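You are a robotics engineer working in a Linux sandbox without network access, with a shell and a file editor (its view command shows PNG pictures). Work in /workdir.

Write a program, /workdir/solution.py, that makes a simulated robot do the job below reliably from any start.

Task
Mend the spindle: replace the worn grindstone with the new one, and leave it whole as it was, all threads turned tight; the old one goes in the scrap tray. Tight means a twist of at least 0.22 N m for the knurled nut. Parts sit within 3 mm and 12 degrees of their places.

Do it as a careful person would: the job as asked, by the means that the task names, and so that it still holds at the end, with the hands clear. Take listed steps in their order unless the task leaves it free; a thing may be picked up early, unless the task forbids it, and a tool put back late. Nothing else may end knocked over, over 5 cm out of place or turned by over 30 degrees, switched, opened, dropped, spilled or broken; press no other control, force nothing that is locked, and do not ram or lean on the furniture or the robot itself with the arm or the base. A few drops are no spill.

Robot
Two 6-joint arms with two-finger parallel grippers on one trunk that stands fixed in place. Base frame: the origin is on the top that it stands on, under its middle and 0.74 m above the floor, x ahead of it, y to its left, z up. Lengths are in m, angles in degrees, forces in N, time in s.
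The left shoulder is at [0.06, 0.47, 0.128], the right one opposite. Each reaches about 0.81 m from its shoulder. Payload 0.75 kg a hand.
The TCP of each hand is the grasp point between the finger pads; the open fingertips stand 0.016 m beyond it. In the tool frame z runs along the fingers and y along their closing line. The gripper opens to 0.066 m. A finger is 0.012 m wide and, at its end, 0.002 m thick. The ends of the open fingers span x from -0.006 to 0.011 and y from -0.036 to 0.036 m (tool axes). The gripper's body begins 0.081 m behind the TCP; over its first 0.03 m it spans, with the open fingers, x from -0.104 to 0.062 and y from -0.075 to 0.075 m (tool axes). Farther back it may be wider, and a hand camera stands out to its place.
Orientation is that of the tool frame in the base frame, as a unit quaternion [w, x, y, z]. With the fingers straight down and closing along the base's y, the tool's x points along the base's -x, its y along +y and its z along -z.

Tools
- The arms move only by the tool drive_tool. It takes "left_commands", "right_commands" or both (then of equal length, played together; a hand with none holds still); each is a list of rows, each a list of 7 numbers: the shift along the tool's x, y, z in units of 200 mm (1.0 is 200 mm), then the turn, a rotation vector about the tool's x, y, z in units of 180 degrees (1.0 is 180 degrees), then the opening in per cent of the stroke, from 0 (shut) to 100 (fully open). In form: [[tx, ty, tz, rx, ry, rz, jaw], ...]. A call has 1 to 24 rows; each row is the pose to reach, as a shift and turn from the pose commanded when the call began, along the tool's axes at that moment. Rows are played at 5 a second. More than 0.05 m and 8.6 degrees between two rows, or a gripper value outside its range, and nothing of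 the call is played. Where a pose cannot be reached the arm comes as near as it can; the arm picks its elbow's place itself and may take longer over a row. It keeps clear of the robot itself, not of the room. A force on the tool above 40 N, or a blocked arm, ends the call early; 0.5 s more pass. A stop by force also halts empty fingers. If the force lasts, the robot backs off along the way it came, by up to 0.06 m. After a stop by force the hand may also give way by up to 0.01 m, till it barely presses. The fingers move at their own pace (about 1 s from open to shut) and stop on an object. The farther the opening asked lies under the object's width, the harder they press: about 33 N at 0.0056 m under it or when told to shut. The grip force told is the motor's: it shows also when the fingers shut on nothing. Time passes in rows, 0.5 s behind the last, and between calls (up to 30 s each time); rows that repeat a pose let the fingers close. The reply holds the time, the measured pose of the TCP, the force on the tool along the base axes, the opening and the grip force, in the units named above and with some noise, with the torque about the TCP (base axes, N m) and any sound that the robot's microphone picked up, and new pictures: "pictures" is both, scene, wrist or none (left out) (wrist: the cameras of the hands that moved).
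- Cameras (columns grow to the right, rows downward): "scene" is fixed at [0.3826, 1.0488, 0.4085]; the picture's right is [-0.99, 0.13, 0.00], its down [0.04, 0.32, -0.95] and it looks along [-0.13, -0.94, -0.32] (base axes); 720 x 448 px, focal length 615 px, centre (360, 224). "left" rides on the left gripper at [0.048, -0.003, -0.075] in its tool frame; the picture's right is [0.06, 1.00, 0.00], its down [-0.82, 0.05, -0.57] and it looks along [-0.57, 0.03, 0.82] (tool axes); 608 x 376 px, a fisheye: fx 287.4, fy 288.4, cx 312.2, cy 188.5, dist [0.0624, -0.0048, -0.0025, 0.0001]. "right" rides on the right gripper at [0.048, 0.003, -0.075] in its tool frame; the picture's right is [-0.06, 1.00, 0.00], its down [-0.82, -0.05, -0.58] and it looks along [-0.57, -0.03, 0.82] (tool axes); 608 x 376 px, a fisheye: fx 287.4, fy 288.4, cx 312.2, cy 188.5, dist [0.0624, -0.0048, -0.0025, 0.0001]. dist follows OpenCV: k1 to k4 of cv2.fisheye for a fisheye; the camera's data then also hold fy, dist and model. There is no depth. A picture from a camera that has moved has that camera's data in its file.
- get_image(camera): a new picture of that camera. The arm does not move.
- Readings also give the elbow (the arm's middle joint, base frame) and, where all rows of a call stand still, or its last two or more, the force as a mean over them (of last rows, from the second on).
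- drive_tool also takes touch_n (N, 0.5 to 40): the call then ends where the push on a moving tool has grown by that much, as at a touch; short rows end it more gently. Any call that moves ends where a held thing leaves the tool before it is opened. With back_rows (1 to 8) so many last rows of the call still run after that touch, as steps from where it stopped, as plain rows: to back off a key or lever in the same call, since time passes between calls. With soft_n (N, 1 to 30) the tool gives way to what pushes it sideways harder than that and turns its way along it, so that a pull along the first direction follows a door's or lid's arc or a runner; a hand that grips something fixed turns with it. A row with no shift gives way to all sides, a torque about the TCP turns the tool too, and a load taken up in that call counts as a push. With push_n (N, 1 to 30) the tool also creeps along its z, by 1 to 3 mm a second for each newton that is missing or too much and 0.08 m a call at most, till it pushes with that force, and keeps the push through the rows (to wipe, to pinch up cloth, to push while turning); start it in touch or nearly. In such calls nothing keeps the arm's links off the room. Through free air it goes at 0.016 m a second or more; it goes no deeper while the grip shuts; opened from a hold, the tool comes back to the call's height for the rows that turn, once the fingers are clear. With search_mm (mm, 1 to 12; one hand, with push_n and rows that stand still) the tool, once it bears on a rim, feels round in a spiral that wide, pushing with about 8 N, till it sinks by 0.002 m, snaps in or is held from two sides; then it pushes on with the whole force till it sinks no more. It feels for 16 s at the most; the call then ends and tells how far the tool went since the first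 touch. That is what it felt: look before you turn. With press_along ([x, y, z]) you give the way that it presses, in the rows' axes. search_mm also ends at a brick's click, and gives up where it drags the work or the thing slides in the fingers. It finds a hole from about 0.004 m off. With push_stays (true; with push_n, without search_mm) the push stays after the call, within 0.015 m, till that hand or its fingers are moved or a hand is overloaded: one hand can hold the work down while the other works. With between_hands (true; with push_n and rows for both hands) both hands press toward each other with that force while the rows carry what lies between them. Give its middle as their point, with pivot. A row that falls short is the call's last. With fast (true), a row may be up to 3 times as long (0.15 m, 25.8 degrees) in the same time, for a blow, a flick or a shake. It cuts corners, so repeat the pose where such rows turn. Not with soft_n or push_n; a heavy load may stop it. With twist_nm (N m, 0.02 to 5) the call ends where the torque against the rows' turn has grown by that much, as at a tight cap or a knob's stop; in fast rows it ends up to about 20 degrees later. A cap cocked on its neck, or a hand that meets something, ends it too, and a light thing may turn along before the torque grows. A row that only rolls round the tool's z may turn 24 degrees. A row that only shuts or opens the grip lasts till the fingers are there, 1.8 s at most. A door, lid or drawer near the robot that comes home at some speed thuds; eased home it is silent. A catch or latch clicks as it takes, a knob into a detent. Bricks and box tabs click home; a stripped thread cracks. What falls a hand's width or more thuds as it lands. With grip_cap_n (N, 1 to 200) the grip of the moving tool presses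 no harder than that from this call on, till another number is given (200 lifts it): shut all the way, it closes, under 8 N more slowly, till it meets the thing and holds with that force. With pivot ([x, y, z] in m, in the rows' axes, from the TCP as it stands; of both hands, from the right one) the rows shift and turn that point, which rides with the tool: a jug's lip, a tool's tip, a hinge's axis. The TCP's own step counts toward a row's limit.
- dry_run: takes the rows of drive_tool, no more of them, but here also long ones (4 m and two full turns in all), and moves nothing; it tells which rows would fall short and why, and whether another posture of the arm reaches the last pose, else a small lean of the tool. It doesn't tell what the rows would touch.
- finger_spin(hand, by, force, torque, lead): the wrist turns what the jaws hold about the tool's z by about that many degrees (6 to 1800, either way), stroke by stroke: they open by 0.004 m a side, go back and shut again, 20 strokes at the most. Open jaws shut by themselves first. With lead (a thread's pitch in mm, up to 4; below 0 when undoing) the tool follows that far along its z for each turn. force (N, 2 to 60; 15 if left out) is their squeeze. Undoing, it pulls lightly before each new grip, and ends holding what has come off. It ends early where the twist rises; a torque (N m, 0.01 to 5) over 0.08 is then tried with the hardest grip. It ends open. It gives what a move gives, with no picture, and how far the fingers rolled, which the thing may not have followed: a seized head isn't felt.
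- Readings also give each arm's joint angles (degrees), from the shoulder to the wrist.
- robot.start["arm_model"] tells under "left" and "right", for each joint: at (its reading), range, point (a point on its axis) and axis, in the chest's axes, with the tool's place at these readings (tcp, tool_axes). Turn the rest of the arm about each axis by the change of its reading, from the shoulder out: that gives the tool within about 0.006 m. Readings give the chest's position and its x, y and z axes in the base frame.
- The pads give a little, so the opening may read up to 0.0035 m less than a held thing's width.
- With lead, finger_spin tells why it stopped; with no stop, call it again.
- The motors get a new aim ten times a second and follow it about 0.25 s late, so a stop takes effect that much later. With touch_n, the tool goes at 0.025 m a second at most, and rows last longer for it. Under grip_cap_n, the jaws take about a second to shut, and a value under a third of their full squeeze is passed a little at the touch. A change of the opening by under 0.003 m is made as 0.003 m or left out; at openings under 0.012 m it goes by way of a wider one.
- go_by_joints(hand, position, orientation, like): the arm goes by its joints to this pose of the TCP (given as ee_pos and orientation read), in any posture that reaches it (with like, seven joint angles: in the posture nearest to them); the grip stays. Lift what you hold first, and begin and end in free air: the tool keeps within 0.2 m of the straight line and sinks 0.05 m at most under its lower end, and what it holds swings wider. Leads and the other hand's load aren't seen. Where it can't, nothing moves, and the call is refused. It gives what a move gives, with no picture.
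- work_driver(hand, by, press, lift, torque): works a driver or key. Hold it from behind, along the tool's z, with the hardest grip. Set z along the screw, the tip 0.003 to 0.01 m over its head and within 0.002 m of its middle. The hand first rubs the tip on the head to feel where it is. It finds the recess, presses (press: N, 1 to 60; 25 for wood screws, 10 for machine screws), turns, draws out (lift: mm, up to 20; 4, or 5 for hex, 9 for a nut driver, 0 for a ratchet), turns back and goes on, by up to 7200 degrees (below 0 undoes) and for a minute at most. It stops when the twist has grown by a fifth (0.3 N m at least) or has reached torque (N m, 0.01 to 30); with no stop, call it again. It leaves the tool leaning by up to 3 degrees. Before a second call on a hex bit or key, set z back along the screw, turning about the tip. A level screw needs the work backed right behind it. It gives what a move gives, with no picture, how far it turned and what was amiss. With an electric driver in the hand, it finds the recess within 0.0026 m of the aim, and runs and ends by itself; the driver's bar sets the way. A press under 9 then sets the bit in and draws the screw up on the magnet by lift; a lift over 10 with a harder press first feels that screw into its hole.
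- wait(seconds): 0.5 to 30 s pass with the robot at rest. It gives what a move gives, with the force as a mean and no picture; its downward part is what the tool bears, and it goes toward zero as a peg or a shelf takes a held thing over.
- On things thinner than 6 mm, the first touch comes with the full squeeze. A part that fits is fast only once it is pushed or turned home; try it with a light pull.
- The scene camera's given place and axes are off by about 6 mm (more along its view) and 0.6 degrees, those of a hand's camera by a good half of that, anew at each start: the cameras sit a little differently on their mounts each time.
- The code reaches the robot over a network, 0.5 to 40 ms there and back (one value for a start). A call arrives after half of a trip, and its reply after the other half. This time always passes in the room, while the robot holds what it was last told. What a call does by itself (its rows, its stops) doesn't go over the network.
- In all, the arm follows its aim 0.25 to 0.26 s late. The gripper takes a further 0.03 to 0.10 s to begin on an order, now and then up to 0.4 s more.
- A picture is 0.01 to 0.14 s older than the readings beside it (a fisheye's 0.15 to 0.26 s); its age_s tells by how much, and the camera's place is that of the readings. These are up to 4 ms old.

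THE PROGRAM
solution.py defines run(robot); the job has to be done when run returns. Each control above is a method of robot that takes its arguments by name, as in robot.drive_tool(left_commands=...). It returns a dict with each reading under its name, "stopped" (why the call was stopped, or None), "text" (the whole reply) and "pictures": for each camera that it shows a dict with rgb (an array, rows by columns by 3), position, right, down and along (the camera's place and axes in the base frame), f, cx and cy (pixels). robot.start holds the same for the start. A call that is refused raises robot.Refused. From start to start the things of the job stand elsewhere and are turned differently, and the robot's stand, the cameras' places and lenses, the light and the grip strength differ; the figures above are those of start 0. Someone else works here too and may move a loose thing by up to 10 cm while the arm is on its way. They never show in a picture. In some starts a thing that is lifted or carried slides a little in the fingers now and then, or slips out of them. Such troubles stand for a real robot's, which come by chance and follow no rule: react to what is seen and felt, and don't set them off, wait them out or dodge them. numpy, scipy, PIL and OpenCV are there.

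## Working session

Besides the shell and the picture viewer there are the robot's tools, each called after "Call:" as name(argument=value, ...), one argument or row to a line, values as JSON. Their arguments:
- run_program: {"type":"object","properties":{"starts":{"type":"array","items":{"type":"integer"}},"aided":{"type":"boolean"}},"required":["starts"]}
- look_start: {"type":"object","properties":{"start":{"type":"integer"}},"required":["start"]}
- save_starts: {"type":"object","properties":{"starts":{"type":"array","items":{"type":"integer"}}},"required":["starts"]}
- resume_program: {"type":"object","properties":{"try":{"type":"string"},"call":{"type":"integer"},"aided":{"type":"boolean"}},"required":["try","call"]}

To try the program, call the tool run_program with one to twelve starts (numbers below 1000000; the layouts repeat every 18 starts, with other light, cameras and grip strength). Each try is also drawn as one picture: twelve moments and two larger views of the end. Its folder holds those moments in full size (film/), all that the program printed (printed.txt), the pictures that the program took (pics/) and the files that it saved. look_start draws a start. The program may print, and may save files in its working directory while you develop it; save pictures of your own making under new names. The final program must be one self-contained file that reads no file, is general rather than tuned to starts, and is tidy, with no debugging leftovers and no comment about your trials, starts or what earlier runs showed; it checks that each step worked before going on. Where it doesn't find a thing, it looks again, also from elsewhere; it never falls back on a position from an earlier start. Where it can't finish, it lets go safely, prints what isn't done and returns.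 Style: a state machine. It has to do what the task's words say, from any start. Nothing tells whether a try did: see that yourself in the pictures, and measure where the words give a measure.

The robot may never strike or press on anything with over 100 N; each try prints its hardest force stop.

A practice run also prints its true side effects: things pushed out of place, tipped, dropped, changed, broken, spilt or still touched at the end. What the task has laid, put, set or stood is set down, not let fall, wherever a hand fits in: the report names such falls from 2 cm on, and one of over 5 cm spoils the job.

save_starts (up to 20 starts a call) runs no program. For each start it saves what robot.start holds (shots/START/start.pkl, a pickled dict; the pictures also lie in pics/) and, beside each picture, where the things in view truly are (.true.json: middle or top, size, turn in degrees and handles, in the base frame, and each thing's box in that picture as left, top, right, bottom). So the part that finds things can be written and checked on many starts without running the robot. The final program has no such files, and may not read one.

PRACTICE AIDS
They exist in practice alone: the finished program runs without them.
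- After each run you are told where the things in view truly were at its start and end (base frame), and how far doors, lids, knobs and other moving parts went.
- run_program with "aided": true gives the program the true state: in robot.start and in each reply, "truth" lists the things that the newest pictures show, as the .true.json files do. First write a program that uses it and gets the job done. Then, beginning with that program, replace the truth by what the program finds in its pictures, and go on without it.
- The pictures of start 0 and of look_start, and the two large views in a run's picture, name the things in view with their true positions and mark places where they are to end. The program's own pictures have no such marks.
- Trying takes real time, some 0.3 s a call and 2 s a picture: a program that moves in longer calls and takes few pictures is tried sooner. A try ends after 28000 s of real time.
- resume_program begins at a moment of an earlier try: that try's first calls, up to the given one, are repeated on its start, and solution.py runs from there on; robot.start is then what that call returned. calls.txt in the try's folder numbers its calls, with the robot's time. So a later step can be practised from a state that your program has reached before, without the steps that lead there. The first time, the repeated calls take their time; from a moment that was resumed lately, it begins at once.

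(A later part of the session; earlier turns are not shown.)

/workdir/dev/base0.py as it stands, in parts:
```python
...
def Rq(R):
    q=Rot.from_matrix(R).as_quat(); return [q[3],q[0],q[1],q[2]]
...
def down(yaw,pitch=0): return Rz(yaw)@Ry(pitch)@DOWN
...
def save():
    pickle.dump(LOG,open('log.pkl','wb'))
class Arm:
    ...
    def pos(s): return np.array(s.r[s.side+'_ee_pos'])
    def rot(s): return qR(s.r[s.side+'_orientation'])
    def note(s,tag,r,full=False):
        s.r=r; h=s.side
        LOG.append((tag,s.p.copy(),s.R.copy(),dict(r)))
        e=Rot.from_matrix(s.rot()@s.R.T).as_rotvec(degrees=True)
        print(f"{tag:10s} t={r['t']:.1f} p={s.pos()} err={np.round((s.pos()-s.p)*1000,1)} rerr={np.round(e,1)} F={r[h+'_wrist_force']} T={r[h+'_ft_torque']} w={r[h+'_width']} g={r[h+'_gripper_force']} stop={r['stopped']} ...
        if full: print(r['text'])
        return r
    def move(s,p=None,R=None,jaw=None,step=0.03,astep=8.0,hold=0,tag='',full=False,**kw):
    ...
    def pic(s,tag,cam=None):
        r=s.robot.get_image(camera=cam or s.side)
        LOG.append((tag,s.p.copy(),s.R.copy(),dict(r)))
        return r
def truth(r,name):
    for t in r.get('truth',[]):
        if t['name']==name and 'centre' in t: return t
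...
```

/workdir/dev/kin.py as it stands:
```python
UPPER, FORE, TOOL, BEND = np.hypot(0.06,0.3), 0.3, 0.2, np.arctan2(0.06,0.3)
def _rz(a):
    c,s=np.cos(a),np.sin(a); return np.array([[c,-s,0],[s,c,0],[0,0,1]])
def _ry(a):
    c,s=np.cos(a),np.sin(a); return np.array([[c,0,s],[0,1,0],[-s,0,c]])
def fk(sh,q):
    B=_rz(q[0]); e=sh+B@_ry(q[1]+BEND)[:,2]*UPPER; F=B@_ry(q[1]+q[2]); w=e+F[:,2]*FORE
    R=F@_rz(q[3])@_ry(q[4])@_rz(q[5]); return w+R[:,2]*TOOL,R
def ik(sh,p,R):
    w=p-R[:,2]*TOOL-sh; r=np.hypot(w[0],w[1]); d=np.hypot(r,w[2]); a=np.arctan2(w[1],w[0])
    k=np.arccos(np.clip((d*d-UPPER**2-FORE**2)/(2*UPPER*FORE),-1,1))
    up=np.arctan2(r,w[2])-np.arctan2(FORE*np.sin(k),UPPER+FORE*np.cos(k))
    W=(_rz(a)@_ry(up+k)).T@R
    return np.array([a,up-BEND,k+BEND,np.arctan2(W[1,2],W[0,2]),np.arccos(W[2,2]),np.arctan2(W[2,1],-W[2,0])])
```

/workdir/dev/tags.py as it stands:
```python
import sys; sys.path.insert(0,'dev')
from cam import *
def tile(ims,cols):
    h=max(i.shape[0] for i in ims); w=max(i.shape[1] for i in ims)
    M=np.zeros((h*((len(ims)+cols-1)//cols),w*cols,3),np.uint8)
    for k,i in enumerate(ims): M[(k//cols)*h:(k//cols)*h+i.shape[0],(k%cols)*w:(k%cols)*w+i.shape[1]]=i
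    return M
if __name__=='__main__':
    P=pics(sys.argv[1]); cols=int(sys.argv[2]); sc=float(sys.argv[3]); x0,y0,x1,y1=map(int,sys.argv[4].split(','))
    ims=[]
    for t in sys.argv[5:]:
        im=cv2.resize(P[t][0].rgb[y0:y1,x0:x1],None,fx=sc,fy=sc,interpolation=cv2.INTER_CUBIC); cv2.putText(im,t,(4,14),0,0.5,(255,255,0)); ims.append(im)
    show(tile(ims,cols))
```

Call:
run_program(
  starts=[0,3,17],
  aided=true,
)

```text
start 0: the program ran to its end; ended at 34 s after 26 calls; force stops 0; side effects: none; picture: runs/009_start0/film.png
truly, at the start (base frame, m): new grindstone middle [0.165, 0.057, 0.013], turned 56.0 degrees; clamp flange middle [0.247, 0.177, 0.093], turned -135.0 degrees; knurled nut middle [0.247, 0.177, 0.107], turned -135.0 degrees; wheel guard middle [0.248, 0.177, 0.08], turned -135.0 degrees; worn grindstone middle [0.247, 0.177, 0.074], turned -135.0 degrees; scrap tray top [0.453, 0.396, 0.004], turned -135.0 degrees; scrap tray middle [0.453, 0.396, 0.011], turned -135.0 degrees; leaflet middle [0.398, 0.029, 0.133], turned -136.0 degrees
truly, at the end (base frame, m): new grindstone middle [0.165, 0.057, 0.013], turned 56.0 degrees; clamp flange middle [0.247, 0.177, 0.093], turned -135.0 degrees; knurled nut middle [0.247, 0.177, 0.107], turned -135.0 degrees; wheel guard middle [0.248, 0.177, 0.08], turned -135.0 degrees; worn grindstone middle [0.247, 0.177, 0.074], turned -135.0 degrees; scrap tray top [0.453, 0.396, 0.004], turned -135.0 degrees; scrap tray middle [0.453, 0.396, 0.011], turned -135.0 degrees
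[0.3169 0.4049 0.2432] err=[-2.1 -1.5 -7.5] rerr=[ 0.4  1.7 -0.1] F=[0.2, 0.1, -4.0] T=[-0.13, -0.14, 0.0] w=0.066 g=0.1 stop=None
   LAG [-3. -3. -3.  5.  5.  5.] [ 0.37 -0.78 -0.73  0.11 -0.28  0.26]
fr         t=19.4 p=[0.317  0.4049 0.2435] err=[-2.  -1.5 -7.2] rerr=[ 0.4  1.7 -0.1] F=[0.9, 0.1, -4.0] T=[-0.14, -0.17, -0.03] w=0.066 g=0.0 stop=None
   LAG [-3. -3. -3.  5.  5.  5.] [ 0.36 -0.8  -0.66  0.11 -0.33  0.25]
fr         t=20.8 p=[0.3397 0.3653 0.2474] err=[-2.   2.4 -6.9] rerr=[ 0.9  1.7 -0.1] F=[1.6, 0.7, -0.6] T=[0.11, 0.15, -0.06] w=0.066 g=0.0 stop=None
   LAG [-3. -3. -3. -5. -5. -5.] [-0.14 -0.71 -0.45 -0.3  -0.79 -0.22]
fr         t=22.1 p=[0.335  0.4312 0.2205] err=[-0.4 -0.4 -1.7] rerr=[-0.4  0.  -0.1] F=[-0.9, 0.4, 0.6] T=[-0.11, -0.16, -0.03] w=0.066 g=0.0 stop=None
   LAG [ 3.  3. -3.  5.  5. -5.] [-0.19  0.09 -0.38  0.39  0.37 -0.23]
fr         t=23.1 p=[0.3576 0.4272 0.2465] err=[-0.6  0.4 -7.8] rerr=[0.3 1.8 0. ] F=[2.0, -0.3, -0.7] T=[-0.01, 0.15, 0.03] w=0.066 g=0.0 stop=None
   LAG [ 3. -3. -3.  5. -5. -5.] [-0.11 -0.96 -0.44  0.09 -0.38 -0.12]
fr         t=24.3 p=[0.3582 0.4262 0.2467] err=[-0.  -0.6 -7.6] rerr=[0.2 1.5 0.1] F=[2.1, -0.1, -0.3] T=[0.01, 0.1, 0.01] w=0.066 g=0.3 stop=None
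   LAG [ 3. -3. -3.  5. -5.  5.] [ 0.06 -0.93 -0.45  0.07 -0.14  0.17]
           t=25.7 p=[0.3005 0.4008 0.3112] err=[ 0.5  0.8 -8.8] rerr=[ 0.5  0.7 -0.2] F=[-1.0, 0.2, -3.7] T=[0.01, -0.2, 0.01] w=0.066 g=0.1 stop=None
home       t=26.8 p=[0.302  0.4477 0.3159] err=[ 2.  -2.3 -9.1] rerr=[ 0.2  1.5 -0.2] F=[-0.1, 0.3, -2.5] T=[-0.01, -0.21, -0.04] w=0.066 g=0.0 stop=None
right0     t=28.5 p=[ 0.3003 -0.2987  0.3223] err=[0.3 1.3 2.3] rerr=[-0.2 -0.2  0.1] F=[-0.8, -0.6, 2.6] T=[-0.07, 0.18, -0.02] w=0.066 g=0.0 stop=None
     [ 45.1 -20.   94.6 -14.3  91.   42.9] [45.1, -20.0, 0.0, 94.6, -14.3, 90.9, 42.9] []
right1     t=30.0 p=[ 0.2701 -0.2511  0.3176] err=[ 0.1 -1.1 -2.4] rerr=[-0.8 -0.3 -0.2] F=[-3.6, -3.5, -5.0] T=[0.07, -0.15, 0.0] w=0.066 g=0.0 stop=None
     [ 46.6  -8.2  81.9  -0.7 106.7  26.6] [46.6, -8.1, 0.0, 81.8, -0.7, 106.7, 26.5] []
right2     t=31.7 p=[ 0.1493 -0.2001  0.3179] err=[-0.7 -0.1 -2.1] rerr=[-0.7 -0.5 -0.1] F=[-2.6, -4.8, -5.2] T=[0.1, -0.11, -0.06] w=0.066 g=0.1 stop=None
     [ 62.9  -5.   80.3  14.1 116.7  53.2] [62.9, -4.9, 0.0, 80.2, 14.1, 116.7, 53.2] []
home       t=34.3 p=[ 0.2978 -0.4489  0.3246] err=[-2.2  1.1 -0.4] rerr=[-0.2  0.3 -0. ] F=[-3.1, 0.1, -3.7] T=[0.01, 0.16, 0.0] w=0.066 g=0.0 stop=None

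start 3: the program ran to its end; ended at 38 s after 26 calls; force stops 0; side effects: none; picture: runs/009_start3/film.png
truly, at the start (base frame, m): new grindstone middle [0.183, 0.276, 0.013], turned -14.0 degrees; clamp flange middle [0.15, 0.0, 0.093], turned 90.0 degrees; knurled nut middle [0.15, 0.0, 0.107], turned 90.0 degrees; wheel guard middle [0.15, 0.0, 0.08], turned 90.0 degrees; worn grindstone middle [0.15, 0.0, 0.074], turned 90.0 degrees; scrap tray top [0.16, -0.3, 0.004], turned 90.0 degrees; scrap tray middle [0.16, -0.3, 0.011], turned 90.0 degrees
truly, at the end (base frame, m): new grindstone middle [0.183, 0.276, 0.013], turned -14.0 degrees; clamp flange middle [0.15, 0.0, 0.093], turned 90.0 degrees; knurled nut middle [0.15, 0.0, 0.107], turned 90.0 degrees; wheel guard middle [0.15, 0.0, 0.08], turned 90.0 degrees; worn grindstone middle [0.15, 0.0, 0.074], turned 90.0 degrees; scrap tray top [0.16, -0.3, 0.004], turned 90.0 degrees; scrap tray middle [0.16, -0.3, 0.011], turned 90.0 degrees
3172 0.4074 0.2406] err=[ -1.8   1.  -10.1] rerr=[0.3 2.1 0. ] F=[0.1, 0.5, -4.0] T=[-0.1, -0.09, -0.02] w=0.066 g=0.1 stop=None
   LAG [-3. -3. -3.  5.  5.  5.] [-0.35 -0.9  -1.11  0.35 -0.05 -0.3 ]
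fr         t=23.0 p=[0.3173 0.4074 0.2409] err=[-1.7  1.  -9.8] rerr=[0.3 2.  0. ] F=[1.4, 1.0, -3.2] T=[-0.07, -0.05, 0.01] w=0.066 g=0.1 stop=None
   LAG [-3. -3. -3.  5.  5.  5.] [-0.35 -0.84 -1.1   0.34 -0.   -0.31]
fr         t=24.3 p=[0.3407 0.3636 0.2459] err=[-1.   0.7 -8.4] rerr=[ 0.6  1.7 -0.3] F=[3.0, -0.9, -0.6] T=[0.1, 0.11, -0.05] w=0.066 g=0.0 stop=None
   LAG [-3. -3. -3. -5. -5. -5.] [-0.1  -0.87 -0.63  0.03 -0.29 -0.35]
fr         t=25.6 p=[0.3353 0.4307 0.2198] err=[-0.1 -0.9 -2.4] rerr=[-0.2 -0.   0.1] F=[-0.7, -0.2, 1.2] T=[-0.07, -0.14, -0.03] w=0.066 g=0.1 stop=None
   LAG [ 3.  3. -3.  5.  5. -5.] [ 0.04 -0.01 -0.43  0.19  0.48  0.13]
fr         t=26.8 p=[0.357  0.4267 0.2442] err=[ -1.2  -0.1 -10.1] rerr=[0.3 2.1 0.2] F=[1.7, -0.3, -1.8] T=[0.0, 0.18, 0.02] w=0.066 g=0.0 stop=None
   LAG [ 3. -3. -3.  5. -5. -5.] [-0.   -1.08 -0.72  0.1  -0.34  0.14]
fr         t=27.9 p=[0.3583 0.4257 0.2465] err=[ 0.1 -1.1 -7.8] rerr=[0.1 1.4 0.7] F=[2.6, 0.3, -0.7] T=[-0.03, 0.05, -0.01] w=0.066 g=0.0 stop=None
   LAG [ 3. -3. -3.  5. -5.  5.] [ 0.2  -0.91 -0.52 -0.   -0.02  0.9 ]
           t=29.2 p=[0.3013 0.4014 0.3106] err=[ 1.3  1.4 -9.4] rerr=[0.4 1.1 0.1] F=[-1.4, 0.4, -4.0] T=[0.01, -0.08, 0.0] w=0.066 g=0.0 stop=None
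home       t=30.3 p=[0.303  0.4494 0.3162] err=[ 3.  -0.6 -8.8] rerr=[ 0.   1.5 -0.5] F=[0.9, -0.3, -2.8] T=[-0.04, -0.15, -0.05] w=0.066 g=0.1 stop=None
right0     t=32.0 p=[ 0.2983 -0.3033  0.3235] err=[-1.7 -3.3  3.5] rerr=[ 0.8 -0.   0.3] F=[0.8, 0.2, 2.5] T=[-0.08, 0.15, -0.04] w=0.066 g=0.0 stop=None
     [ 44.  -21.2  95.4 -13.2  90.6  42. ] [43.9, -21.1, 0.0, 95.3, -13.0, 90.6, 41.9] []
right1     t=33.5 p=[ 0.2691 -0.2524  0.3202] err=[-0.9 -2.4  0.2] rerr=[ 0.2 -0.2 -0.5] F=[-4.2, -3.7, -4.4] T=[0.07, -0.17, -0.06] w=0.066 g=0.1 stop=None
     [ 46.2  -8.8  82.   -0.  106.5  26.7] [46.1, -8.7, 0.0, 82.0, 0.0, 106.5, 26.6] []
right2     t=35.3 p=[ 0.1478 -0.2001  0.32  ] err=[-2.2 -0.1  0. ] rerr=[ 0.3 -0.6  0.1] F=[-2.2, -2.3, -2.9] T=[0.03, -0.12, -0.03] w=0.066 g=0.0 stop=None
     [ 62.9  -5.6  80.4  14.4 116.2  53. ] [62.9, -5.5, 0.0, 80.4, 14.4, 116.2, 52.9] []
home       t=37.8 p=[ 0.2966 -0.4497  0.3213] err=[-3.4  0.3 -3.7] rerr=[ 0.6  0.6 -0.1] F=[-3.5, -0.9, -4.3] T=[0.05, 0.18, 0.01] w=0.066 g=0.1 stop=None

start 17: the program ran to its end; ended at 36 s after 26 calls; force stops 0; side effects: none; picture: runs/009_start17/film.png
truly, at the start (base frame, m): new grindstone middle [0.073, 0.101, 0.013], turned -167.0 degrees; clamp flange middle [0.248, -0.106, 0.093], turned 135.0 degrees; wheel guard middle [0.247, -0.106, 0.08], turned 135.0 degrees; worn grindstone middle [0.248, -0.106, 0.074], turned 135.0 degrees; scrap tray top [0.481, -0.301, 0.004], turned 127.0 degrees; leaflet middle [0.174, -0.282, 0.133], turned 149.0 degrees; scrap tray middle [0.481, -0.301, 0.011], turned 127.0 degrees
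truly, at the end (base frame, m): new grindstone middle [0.073, 0.101, 0.013], turned -167.0 degrees; clamp flange middle [0.248, -0.106, 0.093], turned 135.0 degrees; wheel guard middle [0.247, -0.106, 0.08], turned 135.0 degrees; worn grindstone middle [0.248, -0.106, 0.074], turned 135.0 degrees; scrap tray top [0.481, -0.301, 0.004], turned 127.0 degrees; leaflet middle [0.174, -0.282, 0.133], turned 149.0 degrees; scrap tray middle [0.481, -0.301, 0.011], turned 127.0 degrees
     t=19.6 p=[0.3167 0.4081 0.2424] err=[-2.3  1.7 -8.3] rerr=[0.6 1.8 0.4] F=[1.0, -0.4, -1.7] T=[0.05, 0.14, 0.04] w=0.066 g=0.0 stop=None
   LAG [-3. -3. -3.  5.  5.  5.] [-0.19 -0.65 -1.01 -0.01 -0.22  0.15]
fr         t=20.5 p=[0.3168 0.4081 0.2426] err=[-2.2  1.7 -8.1] rerr=[0.4 1.8 0.4] F=[2.7, -0.5, -1.5] T=[0.07, 0.14, 0.03] w=0.066 g=0.1 stop=None
   LAG [-3. -3. -3.  5.  5.  5.] [-0.29 -0.67 -0.95  0.11 -0.25  0.08]
fr         t=21.8 p=[0.3408 0.3644 0.2476] err=[-0.9  1.5 -6.7] rerr=[0.7 1.2 0. ] F=[1.6, 0.0, 1.1] T=[0.09, 0.15, -0.04] w=0.066 g=0.0 stop=None
   LAG [-3. -3. -3. -5. -5. -5.] [-0.03 -0.58 -0.6  -0.29 -0.19 -0.03]
fr         t=23.2 p=[0.3328 0.4311 0.2194] err=[-2.6 -0.5 -2.8] rerr=[-0.2  0.7 -0.3] F=[-3.9, 0.4, -2.5] T=[-0.1, -0.1, 0.0] w=0.066 g=0.0 stop=None
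   LAG [ 3.  3. -3.  5.  5. -5.] [-0.04  0.03 -0.58  0.34 -0.07 -0.34]
fr         t=24.3 p=[0.3562 0.4265 0.2465] err=[-2.  -0.3 -7.8] rerr=[0.3 2.2 0.1] F=[2.5, -0.7, -1.1] T=[0.08, 0.15, -0.02] w=0.066 g=0.0 stop=None
   LAG [ 3. -3. -3.  5. -5. -5.] [ 0.06 -1.03 -0.32  0.11 -0.91  0.04]
fr         t=25.4 p=[0.3574 0.4267 0.2478] err=[-0.8 -0.1 -6.5] rerr=[0.3 1.5 0.5] F=[2.0, 0.0, -0.6] T=[-0.04, 0.01, 0.0] w=0.066 g=0.2 stop=None
   LAG [ 3. -3. -3.  5. -5.  5.] [ 0.1  -0.79 -0.37 -0.07 -0.39  0.55]
           t=26.8 p=[0.3013 0.4021 0.3153] err=[ 1.3  2.1 -4.7] rerr=[ 0.4  0.7 -0. ] F=[-0.5, 0.9, -3.3] T=[0.01, -0.16, -0.02] w=0.066 g=0.0 stop=None
home       t=27.9 p=[0.3028 0.4489 0.3196] err=[ 2.8 -1.1 -5.4] rerr=[ 0.3  1.  -0.5] F=[2.6, -0.8, 0.5] T=[-0.04, -0.18, -0.04] w=0.066 g=0.0 stop=None
right0     t=29.6 p=[ 0.2994 -0.3007  0.3221] err=[-0.6 -0.7  2.1] rerr=[ 0.  -0.4 -0.2] F=[0.0, 0.2, 3.5] T=[-0.02, 0.2, -0.05] w=0.066 g=0.1 stop=None
     [ 45.  -20.6  95.2 -14.3  90.7  43.2] [44.9, -20.5, 0.0, 95.2, -14.2, 90.7, 43.1] []
right1     t=31.2 p=[ 0.2693 -0.251   0.3177] err=[-0.7 -1.  -2.3] rerr=[-0.4 -0.2 -0.2] F=[-3.1, -4.1, -4.7] T=[0.07, -0.17, -0.02] w=0.066 g=0.0 stop=None
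     [ 46.6  -8.4  82.1  -0.5 106.5  26.6] [46.6, -8.2, 0.0, 82.0, -0.4, 106.5, 26.6] []
right2     t=32.9 p=[ 0.1508 -0.2     0.3183] err=[ 0.8  0.  -1.7] rerr=[-0.3 -0.8 -0. ] F=[-2.4, -4.7, -4.6] T=[0.12, -0.1, -0.02] w=0.066 g=0.1 stop=None
     [ 62.7  -5.1  80.2  13.9 116.4  52.8] [62.7, -5.0, 0.0, 80.2, 14.0, 116.4, 52.7] []
home       t=35.5 p=[ 0.2964 -0.4483  0.3237] err=[-3.6  1.7 -1.3] rerr=[0.2 0.5 0.1] F=[-4.5, 0.1, -3.5] T=[0.04, 0.22, 0.05] w=0.066 g=0.1 stop=None
```

```bash
cd /workdir; grep -h 'LAG\|sync' runs/009_*/printed.txt | cut -c1-120; grep '^    ' runs/009_start0/printed.txt | grep -v LAG; python3 dev/tags.py runs/009_start17 3 0.8 0,0,608,376 left0 left1 left2 right0 right1 right2
```

```text
sync       t=11.6 p=[0.3298 0.3987 0.2168] err=[-0.2 -1.3 -3.2] rerr=[0.3 0.9 0.1] F=[3.1, -0.9, 2.4] T=[-0.04, 0.15, 0.
   LAG [-3. -3. -3. -5. -5. -5.] [ 0.13 -0.64 -1.19 -0.45 -0.23  0.23]
   LAG [3. 3. 3. 5. 5. 5.] [ 0.29  0.1  -0.18  0.24  0.09  0.52]
   LAG [-3. -3. -3. -5. -5. -5.] [ 0.32 -0.47 -0.83 -0.46 -0.86  0.35]
   LAG [3. 3. 3. 5. 5. 5.] [ 0.16  0.11 -0.15  0.41  0.19  0.04]
   LAG [-3. -3. -3.  5.  5.  5.] [ 0.37 -0.78 -0.73  0.11 -0.28  0.26]
   LAG [-3. -3. -3.  5.  5.  5.] [ 0.36 -0.8  -0.66  0.11 -0.33  0.25]
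   LAG [-3. -3. -3. -5. -5. -5.] [-0.14 -0.71 -0.45 -0.3  -0.79 -0.22]
   LAG [ 3.  3. -3.  5.  5. -5.] [-0.19  0.09 -0.38  0.39  0.37 -0.23]
   LAG [ 3. -3. -3.  5. -5. -5.] [-0.11 -0.96 -0.44  0.09 -0.38 -0.12]
   LAG [ 3. -3. -3.  5. -5.  5.] [ 0.06 -0.93 -0.45  0.07 -0.14  0.17]
sync       t=12.5 p=[0.3303 0.3997 0.2167] err=[ 0.3 -0.3 -3.3] rerr=[0.6 0.9 0.1] F=[4.0, -1.8, 3.0] T=[0.09, 0.14, 0.0
   LAG [-3. -3. -3. -5. -5. -5.] [ 0.34 -0.87 -0.83 -0.52 -0.1   0.55]
   LAG [3. 3. 3. 5. 5. 5.] [ 0.33 -0.19  0.12  0.11  0.19  0.34]
   LAG [-3. -3. -3. -5. -5. -5.] [-0.15 -0.99 -0.87 -0.26 -0.32 -0.29]
   LAG [3. 3. 3. 5. 5. 5.] [ 0.09 -0.34  0.13  0.16  0.13 -0.15]
   LAG [-3. -3. -3.  5.  5.  5.] [-0.19 -0.65 -1.01 -0.01 -0.22  0.15]
   LAG [-3. -3. -3.  5.  5.  5.] [-0.29 -0.67 -0.95  0.11 -0.25  0.08]
   LAG [-3. -3. -3. -5. -5. -5.] [-0.03 -0.58 -0.6  -0.29 -0.19 -0.03]
   LAG [ 3.  3. -3.  5.  5. -5.] [-0.04  0.03 -0.58  0.34 -0.07 -0.34]
   LAG [ 3. -3. -3.  5. -5. -5.] [ 0.06 -1.03 -0.32  0.11 -0.91  0.04]
   LAG [ 3. -3. -3.  5. -5.  5.] [ 0.1  -0.79 -0.37 -0.07 -0.39  0.55]
sync       t=15.1 p=[0.33   0.3989 0.2178] err=[ 0.  -1.1 -2.2] rerr=[0.  0.7 0.1] F=[2.5, -1.6, 2.7] T=[0.0, 0.09, 0.03
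   LAG [-3. -3. -3. -5. -5. -5.] [-0.05 -1.09 -0.86 -0.04 -0.29  0.03]
   LAG [3. 3. 3. 5. 5. 5.] [ 0.01 -0.04  0.09  0.38  0.23 -0.11]
   LAG [-3. -3. -3. -5. -5. -5.] [-0.27 -1.12 -0.76 -0.03 -0.17 -0.43]
   LAG [3. 3. 3. 5. 5. 5.] [ 0.09 -0.22  0.3   0.3  -0.15  0.07]
   LAG [-3. -3. -3.  5.  5.  5.] [-0.35 -0.9  -1.11  0.35 -0.05 -0.3 ]
   LAG [-3. -3. -3.  5.  5.  5.] [-0.35 -0.84 -1.1   0.34 -0.   -0.31]
   LAG [-3. -3. -3. -5. -5. -5.] [-0.1  -0.87 -0.63  0.03 -0.29 -0.35]
   LAG [ 3.  3. -3.  5.  5. -5.] [ 0.04 -0.01 -0.43  0.19  0.48  0.13]
   LAG [ 3. -3. -3.  5. -5. -5.] [-0.   -1.08 -0.72  0.1  -0.34  0.14]
   LAG [ 3. -3. -3.  5. -5.  5.] [ 0.2  -0.91 -0.52 -0.   -0.02  0.9 ]
     [-44.3 -20.2  94.8  13.6  90.6 -42.4] [44.3, -20.0, 0.0, 94.7, -13.6, 90.7, 42.3] []
     [-46.4  -7.9  81.4   0.2 106.9 -26.6] [46.5, -7.8, 0.0, 81.4, -0.2, 106.9, 26.6] []
     [-62.6  -5.3  80.2 -14.  116.4 -52.9] [62.6, -5.1, 0.0, 80.2, 14.1, 116.5, 52.9] []
           t=10.5 p=[0.3013 0.3505 0.3191] err=[ 1.3  0.5 -0.9] rerr=[ 0.2  0.4 -0. ] F=[5.0, -3.3, 4.5] T=[-0.01, 0.16, 0.01] w=0.066 g=0.1 stop=None
           t=25.7 p=[0.3005 0.4008 0.3112] err=[ 0.5  0.8 -8.8] rerr=[ 0.5  0.7 -0.2] F=[-1.0, 0.2, -3.7] T=[0.01, -0.2, 0.01] w=0.066 g=0.1 stop=None
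     [ 45.1 -20.   94.6 -14.3  91.   42.9] [45.1, -20.0, 0.0, 94.6, -14.3, 90.9, 42.9] []
     [ 46.6  -8.2  81.9  -0.7 106.7  26.6] [46.6, -8.1, 0.0, 81.8, -0.7, 106.7, 26.5] []
     [ 62.9  -5.   80.3  14.1 116.7  53.2] [62.9, -4.9, 0.0, 80.2, 14.1, 116.7, 53.2] []
```

View /workdir/view/m.png

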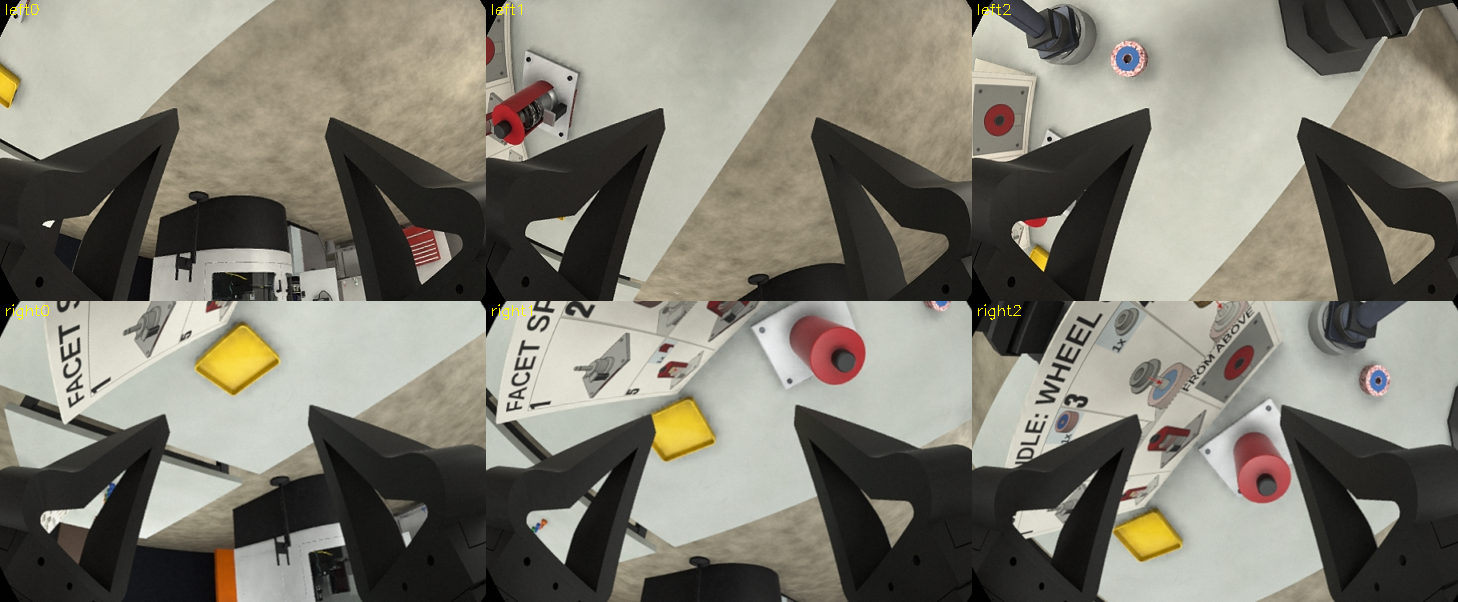

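```bash
cd /workdir && cat > dev/e9.py <<'EOF'
_out=open('out.txt','w')
def print(*a): _out.write(' '.join(str(x) for x in a)+'\n'); _out.flush()
def run(robot):
    A={s:Arm(robot,s) for s in ('left','right')}
    for side,sg in (('left',1),('right',-1)):
        a=A[side]; a.move([a.p[0],a.p[1],max(a.p[2],0.30)],tag='up'); a.move([0.3,sg*0.42,0.325],down(0),tag='home')
    for side,sg in (('left',1),('right',-1)):
        a=A[side]; sh=np.array([0.06,sg*0.47,0.128])
        for k,(p,yaw,pitch) in enumerate((([0.38,0.37,0.32],-15,0),([0.27,0.25,0.32],-20,0),([0.15,0.2,0.32],-15,18))):
            p=np.array(p)*[1,sg,1]; R=down(yaw*sg,pitch)
            a.move(p,R,hold=1,tag=side+str(k),pictures='wrist')
        g=truth(robot.start,'new grindstone')
        if side=='left' and g and abs(g['centre'][0]-0.23)<0.01 and g['centre'][1]<0.1:
            p=np.array([0.33,0.42,0.16]); R=down(-20)
            a.move([0.3,0.35,0.32],R)
            r=robot.go_by_joints(hand=side,position=list(p),orientation=[float(v) for v in Rq(R)]); a.p,a.R=p,R; a.note('sync',r)
            rng=np.random.default_rng(0); q0=ik(sh,p,R); back=np.radians([1.0,-1.6,-1.6,1.2,1.6,1.2])
            for prof in ([1,1,0.5,0,0],[1,1,0.5,0.25,0.1,0,0],[1,1,.7,.5,.35,.25,.15,.07,0,0]):
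              for k in range(5):
                q=q0+np.radians(rng.normal(0,0.3,6)); rows=[]
                for f in prof:
                    pp,RR=fk(sh,q+f*back); rows.append([float(v) for v in list(a.R.T@(pp-a.p)/0.2)+list(Rot.from_matrix(a.R.T@RR).as_rotvec()/np.pi)+[100]])
                r=robot.drive_tool(left_commands=rows); a.p,a.R=pp,RR; a.r=r
                p1=a.pos(); q1=ik(sh,a.pos(),a.rot()); a.r=robot.wait(seconds=2)
                print('   LAG',len(prof),np.round(np.degrees(q-q1),2),np.round((p1-pp)*1000,1),np.round((a.pos()-p1)*1000,1))
            a.move([0.3,0.40,0.32],R)
        a.move([0.3,sg*0.45,0.325],down(0),tag='home')
    a.pic('end','scene')
    save()
EOF
cat dev/base0.py dev/kin.py dev/e9.py > solution.py
```

```text
(no output)
```

Call:
run_program(
  starts=[1,2,4,5,6,7,8,9,11,13,15,16],
  aided=true,
)

```text
start 1: the program ran to its end; ended at 91 s after 46 calls; force stops 0; side effects: none; picture: runs/010_start1/film.png
truly, at the start (base frame, m): new grindstone middle [0.23, 0.049, 0.013], turned -135.0 degrees; clamp flange middle [0.177, 0.177, 0.093], turned -135.0 degrees; knurled nut middle [0.177, 0.177, 0.107], turned -135.0 degrees; wheel guard middle [0.177, 0.177, 0.08], turned -135.0 degrees; worn grindstone middle [0.177, 0.177, 0.074], turned -135.0 degrees; scrap tray top [0.382, 0.396, 0.004], turned -135.0 degrees; scrap tray middle [0.382, 0.396, 0.011], turned -135.0 degrees; leaflet middle [0.289, -0.129, 0.133], turned -140.0 degrees
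truly, at the end (base frame, m): new grindstone middle [0.23, 0.049, 0.013], turned -135.0 degrees; clamp flange middle [0.177, 0.177, 0.093], turned -135.0 degrees; knurled nut middle [0.177, 0.177, 0.107], turned -135.0 degrees; wheel guard middle [0.177, 0.177, 0.08], turned -135.0 degrees; worn grindstone middle [0.177, 0.177, 0.074], turned -135.0 degrees; scrap tray top [0.382, 0.396, 0.004], turned -135.0 degrees; scrap tray middle [0.382, 0.396, 0.011], turned -135.0 degrees; leaflet middle [0.289, -0.129, 0.133], turned -140.0 degrees

start 2: the program ran to its end; ended at 19 s after 13 calls; force stops 0; side effects: none; picture: runs/010_start2/film.png
truly, at the start (base frame, m): new grindstone middle [0.192, 0.027, 0.013], turned 18.0 degrees; clamp flange middle [0.247, 0.177, 0.093], turned -135.0 degrees; knurled nut middle [0.247, 0.177, 0.107], turned -135.0 degrees; wheel guard middle [0.248, 0.177, 0.08], turned -135.0 degrees; worn grindstone middle [0.247, 0.177, 0.074], turned -135.0 degrees; scrap tray top [0.453, 0.396, 0.004], turned -135.0 degrees; scrap tray middle [0.453, 0.396, 0.011], turned -135.0 degrees; leaflet middle [0.527, 0.04, 0.133], turned -146.0 degrees
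truly, at the end (base frame, m): new grindstone middle [0.192, 0.027, 0.013], turned 18.0 degrees; clamp flange middle [0.247, 0.177, 0.093], turned -135.0 degrees; knurled nut middle [0.247, 0.177, 0.107], turned -135.0 degrees; wheel guard middle [0.248, 0.177, 0.08], turned -135.0 degrees; worn grindstone middle [0.247, 0.177, 0.074], turned -135.0 degrees; scrap tray top [0.453, 0.396, 0.004], turned -135.0 degrees; scrap tray middle [0.453, 0.396, 0.011], turned -135.0 degrees

start 4: the program ran to its end; ended at 19 s after 13 calls; force stops 0; side effects: none; picture: runs/010_start4/film.png
truly, at the start (base frame, m): new grindstone middle [0.169, 0.275, 0.013], turned -93.0 degrees; clamp flange middle [0.15, 0.1, 0.093], turned 90.0 degrees; wheel guard middle [0.15, 0.1, 0.08], turned 90.0 degrees; worn grindstone middle [0.15, 0.1, 0.074], turned 90.0 degrees; scrap tray top [0.16, -0.2, 0.004], turned 90.0 degrees; scrap tray middle [0.16, -0.2, 0.011], turned 90.0 degrees
truly, at the end (base frame, m): new grindstone middle [0.169, 0.275, 0.013], turned -93.0 degrees; clamp flange middle [0.15, 0.1, 0.093], turned 90.0 degrees; wheel guard middle [0.15, 0.1, 0.08], turned 90.0 degrees; worn grindstone middle [0.15, 0.1, 0.074], turned 90.0 degrees; scrap tray top [0.16, -0.2, 0.004], turned 90.0 degrees; scrap tray middle [0.16, -0.2, 0.011], turned 90.0 degrees

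start 5: the program ran to its end; ended at 19 s after 13 calls; force stops 0; side effects: none; picture: runs/010_start5/film.png
truly, at the start (base frame, m): new grindstone middle [0.115, 0.082, 0.013], turned 161.0 degrees; clamp flange middle [0.247, 0.177, 0.093], turned -135.0 degrees; wheel guard middle [0.248, 0.177, 0.08], turned -135.0 degrees; worn grindstone middle [0.247, 0.177, 0.074], turned -135.0 degrees; scrap tray top [0.453, 0.396, 0.004], turned -135.0 degrees; scrap tray middle [0.453, 0.396, 0.011], turned -135.0 degrees
truly, at the end (base frame, m): new grindstone middle [0.115, 0.082, 0.013], turned 161.0 degrees; wheel guard middle [0.248, 0.177, 0.08], turned -135.0 degrees; worn grindstone middle [0.247, 0.177, 0.074], turned -135.0 degrees; scrap tray top [0.453, 0.396, 0.004], turned -135.0 degrees; scrap tray middle [0.453, 0.396, 0.011], turned -135.0 degrees

start 6: the program ran to its end; ended at 19 s after 13 calls; force stops 0; side effects: none; picture: runs/010_start6/film.png
truly, at the start (base frame, m): new grindstone middle [0.189, 0.289, 0.013], turned 136.0 degrees; clamp flange middle [0.15, 0.1, 0.093], turned 90.0 degrees; wheel guard middle [0.15, 0.1, 0.08], turned 90.0 degrees; worn grindstone middle [0.15, 0.1, 0.074], turned 90.0 degrees; scrap tray top [0.16, -0.2, 0.004], turned 90.0 degrees; scrap tray middle [0.16, -0.2, 0.011], turned 90.0 degrees
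truly, at the end (base frame, m): new grindstone middle [0.189, 0.289, 0.013], turned 136.0 degrees; clamp flange middle [0.15, 0.1, 0.093], turned 90.0 degrees; wheel guard middle [0.15, 0.1, 0.08], turned 90.0 degrees; worn grindstone middle [0.15, 0.1, 0.074], turned 90.0 degrees; scrap tray top [0.16, -0.2, 0.004], turned 90.0 degrees; scrap tray middle [0.16, -0.2, 0.011], turned 90.0 degrees

start 7: the program ran to its end; ended at 19 s after 13 calls; force stops 0; side effects: none; picture: runs/010_start7/film.png
truly, at the start (base frame, m): new grindstone middle [0.112, 0.027, 0.013], turned -164.0 degrees; clamp flange middle [0.247, 0.177, 0.093], turned -135.0 degrees; wheel guard middle [0.248, 0.177, 0.08], turned -135.0 degrees; worn grindstone middle [0.247, 0.177, 0.074], turned -135.0 degrees; scrap tray top [0.453, 0.396, 0.004], turned -135.0 degrees; scrap tray middle [0.453, 0.396, 0.011], turned -135.0 degrees
truly, at the end (base frame, m): new grindstone middle [0.112, 0.027, 0.013], turned -164.0 degrees; clamp flange middle [0.247, 0.177, 0.093], turned -135.0 degrees; wheel guard middle [0.248, 0.177, 0.08], turned -135.0 degrees; worn grindstone middle [0.247, 0.177, 0.074], turned -135.0 degrees; scrap tray top [0.453, 0.396, 0.004], turned -135.0 degrees; scrap tray middle [0.453, 0.396, 0.011], turned -135.0 degrees

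start 8: the program ran to its end; ended at 19 s after 13 calls; force stops 0; side effects: none; picture: runs/010_start8/film.png
truly, at the start (base frame, m): new grindstone middle [0.092, 0.074, 0.013], turned -5.0 degrees; clamp flange middle [0.247, 0.177, 0.093], turned -135.0 degrees; wheel guard middle [0.248, 0.177, 0.08], turned -135.0 degrees; worn grindstone middle [0.247, 0.177, 0.074], turned -135.0 degrees; scrap tray top [0.453, 0.396, 0.004], turned -135.0 degrees; scrap tray middle [0.453, 0.396, 0.011], turned -135.0 degrees
truly, at the end (base frame, m): new grindstone middle [0.092, 0.074, 0.013], turned -5.0 degrees; clamp flange middle [0.247, 0.177, 0.093], turned -135.0 degrees; wheel guard middle [0.248, 0.177, 0.08], turned -135.0 degrees; worn grindstone middle [0.247, 0.177, 0.074], turned -135.0 degrees; scrap tray top [0.453, 0.396, 0.004], turned -135.0 degrees; scrap tray middle [0.453, 0.396, 0.011], turned -135.0 degrees

start 9: the program ran to its end; ended at 20 s after 13 calls; force stops 0; side effects: none; picture: runs/010_start9/film.png
truly, at the start (base frame, m): new grindstone middle [0.239, 0.307, 0.013], turned 34.0 degrees; clamp flange middle [0.15, 0.1, 0.093], turned 90.0 degrees; knurled nut middle [0.15, 0.1, 0.107], turned 90.0 degrees; wheel guard middle [0.15, 0.1, 0.08], turned 90.0 degrees; worn grindstone middle [0.15, 0.1, 0.074], turned 90.0 degrees; scrap tray top [0.16, -0.2, 0.004], turned 90.0 degrees; scrap tray middle [0.16, -0.2, 0.011], turned 90.0 degrees
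truly, at the end (base frame, m): new grindstone middle [0.239, 0.307, 0.013], turned 34.0 degrees; clamp flange middle [0.15, 0.1, 0.093], turned 90.0 degrees; knurled nut middle [0.15, 0.1, 0.107], turned 90.0 degrees; wheel guard middle [0.15, 0.1, 0.08], turned 90.0 degrees; worn grindstone middle [0.15, 0.1, 0.074], turned 90.0 degrees; scrap tray top [0.16, -0.2, 0.004], turned 90.0 degrees; scrap tray middle [0.16, -0.2, 0.011], turned 90.0 degrees

start 11: the program ran to its end; ended at 19 s after 13 calls; force stops 0; side effects: none; picture: runs/010_start11/film.png
truly, at the start (base frame, m): new grindstone middle [0.029, -0.114, 0.013], turned -49.0 degrees; clamp flange middle [0.177, 0.106, 0.093], turned -135.0 degrees; wheel guard middle [0.177, 0.106, 0.08], turned -135.0 degrees; worn grindstone middle [0.177, 0.106, 0.074], turned -135.0 degrees; scrap tray top [0.382, 0.325, 0.004], turned -135.0 degrees; scrap tray middle [0.382, 0.325, 0.011], turned -135.0 degrees; leaflet middle [0.435, 0.031, 0.133], turned -138.0 degrees
truly, at the end (base frame, m): new grindstone middle [0.029, -0.114, 0.013], turned -49.0 degrees; clamp flange middle [0.177, 0.106, 0.093], turned -135.0 degrees; wheel guard middle [0.177, 0.106, 0.08], turned -135.0 degrees; worn grindstone middle [0.177, 0.106, 0.074], turned -135.0 degrees; scrap tray top [0.382, 0.325, 0.004], turned -135.0 degrees; scrap tray middle [0.382, 0.325, 0.011], turned -135.0 degrees

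start 13: the program ran to its end; ended at 23 s after 13 calls; force stops 0; side effects: none; picture: runs/010_start13/film.png
truly, at the start (base frame, m): new grindstone middle [0.198, 0.14, 0.013], turned 20.0 degrees; wheel guard middle [0.177, -0.036, 0.08], turned 135.0 degrees; worn grindstone middle [0.177, -0.035, 0.074], turned 135.0 degrees; scrap tray top [0.396, -0.24, 0.004], turned 135.0 degrees; scrap tray middle [0.396, -0.24, 0.011], turned 135.0 degrees; leaflet middle [-0.107, -0.167, 0.133], turned 139.0 degrees
truly, at the end (base frame, m): new grindstone middle [0.198, 0.14, 0.013], turned 20.0 degrees; wheel guard middle [0.177, -0.036, 0.08], turned 135.0 degrees; worn grindstone middle [0.177, -0.035, 0.074], turned 135.0 degrees; scrap tray top [0.396, -0.24, 0.004], turned 135.0 degrees; scrap tray middle [0.396, -0.24, 0.011], turned 135.0 degrees

start 15: the program ran to its end; ended at 19 s after 13 calls; force stops 0; side effects: none; picture: runs/010_start15/film.png
truly, at the start (base frame, m): new grindstone middle [0.091, 0.278, 0.013], turned -117.0 degrees; clamp flange middle [0.15, 0.1, 0.093], turned 90.0 degrees; wheel guard middle [0.15, 0.1, 0.08], turned 90.0 degrees; worn grindstone middle [0.15, 0.1, 0.074], turned 90.0 degrees; scrap tray top [0.16, -0.2, 0.004], turned 90.0 degrees; scrap tray middle [0.16, -0.2, 0.011], turned 90.0 degrees
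truly, at the end (base frame, m): new grindstone middle [0.091, 0.278, 0.013], turned -117.0 degrees; clamp flange middle [0.15, 0.1, 0.093], turned 90.0 degrees; wheel guard middle [0.15, 0.1, 0.08], turned 90.0 degrees; worn grindstone middle [0.15, 0.1, 0.074], turned 90.0 degrees; scrap tray top [0.16, -0.2, 0.004], turned 90.0 degrees; scrap tray middle [0.16, -0.2, 0.011], turned 90.0 degrees

start 16: the program ran to its end; ended at 19 s after 13 calls; force stops 0; side effects: none; picture: runs/010_start16/film.png
truly, at the start (base frame, m): new grindstone middle [0.069, 0.082, 0.013], turned 17.0 degrees; clamp flange middle [0.247, 0.177, 0.093], turned -135.0 degrees; knurled nut middle [0.247, 0.177, 0.107], turned -135.0 degrees; wheel guard middle [0.248, 0.177, 0.08], turned -135.0 degrees; worn grindstone middle [0.247, 0.177, 0.074], turned -135.0 degrees; scrap tray top [0.453, 0.396, 0.004], turned -135.0 degrees; scrap tray middle [0.453, 0.396, 0.011], turned -135.0 degrees; leaflet middle [0.453, 0.085, 0.133], turned -128.0 degrees
truly, at the end (base frame, m): new grindstone middle [0.069, 0.082, 0.013], turned 17.0 degrees; clamp flange middle [0.247, 0.177, 0.093], turned -135.0 degrees; knurled nut middle [0.247, 0.177, 0.107], turned -135.0 degrees; wheel guard middle [0.248, 0.177, 0.08], turned -135.0 degrees; worn grindstone middle [0.247, 0.177, 0.074], turned -135.0 degrees; scrap tray top [0.453, 0.396, 0.004], turned -135.0 degrees; scrap tray middle [0.453, 0.396, 0.011], turned -135.0 degrees
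```

```bash
cd /workdir; grep -h 'LAG' runs/010_start1/out.txt
```

```text
   LAG 5 [-0.18  0.12 -0.25  0.03  0.01 -0.14] [-1.1  0.9 -0.7] [-0.1  0.1 -0.6]
   LAG 5 [-0.36 -0.14 -0.15 -0.02 -0.06 -0.28] [-0.5  1.9 -1.4] [-0.5 -1.3 -0.8]
   LAG 5 [-0.26 -0.01  0.02  0.01 -0.27 -0.45] [-0.6  1.4  0.1] [-0.3  0.  -0.5]
   LAG 5 [ 0.01 -0.21  0.08 -0.18 -0.14 -0.03] [ 0.1  0.5 -0.6] [-0.2 -0.2 -0.5]
   LAG 5 [ 0.09 -0.08 -0.12 -0.28  0.1  -0.03] [-0.1  0.5 -1. ] [-0.3  0.  -0.5]
   LAG 7 [-0.13 -0.08  0.03  0.05 -0.22 -0.31] [-0.5  0.6 -0.2] [-0.2  0.  -0.5]
   LAG 7 [-0.11 -0.08  0.13 -0.14 -0.12 -0.29] [0.4 1.  0.3] [-0.2 -0.1 -0.5]
   LAG 7 [ 0.06 -0.16 -0.15 -0.09  0.03  0.21] [-0.5  0.1 -1.5] [-0.3  0.  -0.5]
   LAG 7 [-0.07  0.01 -0.05 -0.24 -0.04  0.1 ] [-0.2  1.2 -0.2] [-0.2 -0.1 -0.4]
   LAG 7 [-0.08  0.03 -0.28 -0.03  0.14 -0.12] [-0.8  0.7 -1.3] [-0.3  0.  -0.4]
   LAG 10 [-0.12 -0.07 -0.24  0.09  0.01 -0.16] [-1.   0.5 -1.5] [ 0.1  0.1 -0.4]
   LAG 10 [-0.23  0.03 -0.12 -0.19  0.12 -0.31] [ 0.1  1.7 -0.5] [-0.3 -0.1 -0.4]
   LAG 10 [-0.06  0.11 -0.13 -0.28 -0.05 -0.14] [-0.6  1.3 -0.1] [-0.3  0.  -0.5]
   LAG 10 [-0.24 -0.07 -0.14  0.05  0.07 -0.23] [-0.2  1.  -1. ] [-0.2  0.  -0.5]
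   LAG 10 [-0.24  0.28 -0.39  0.03  0.13 -0.11] [-1.4  1.3 -0.6] [-0.3  0.  -0.4]
```

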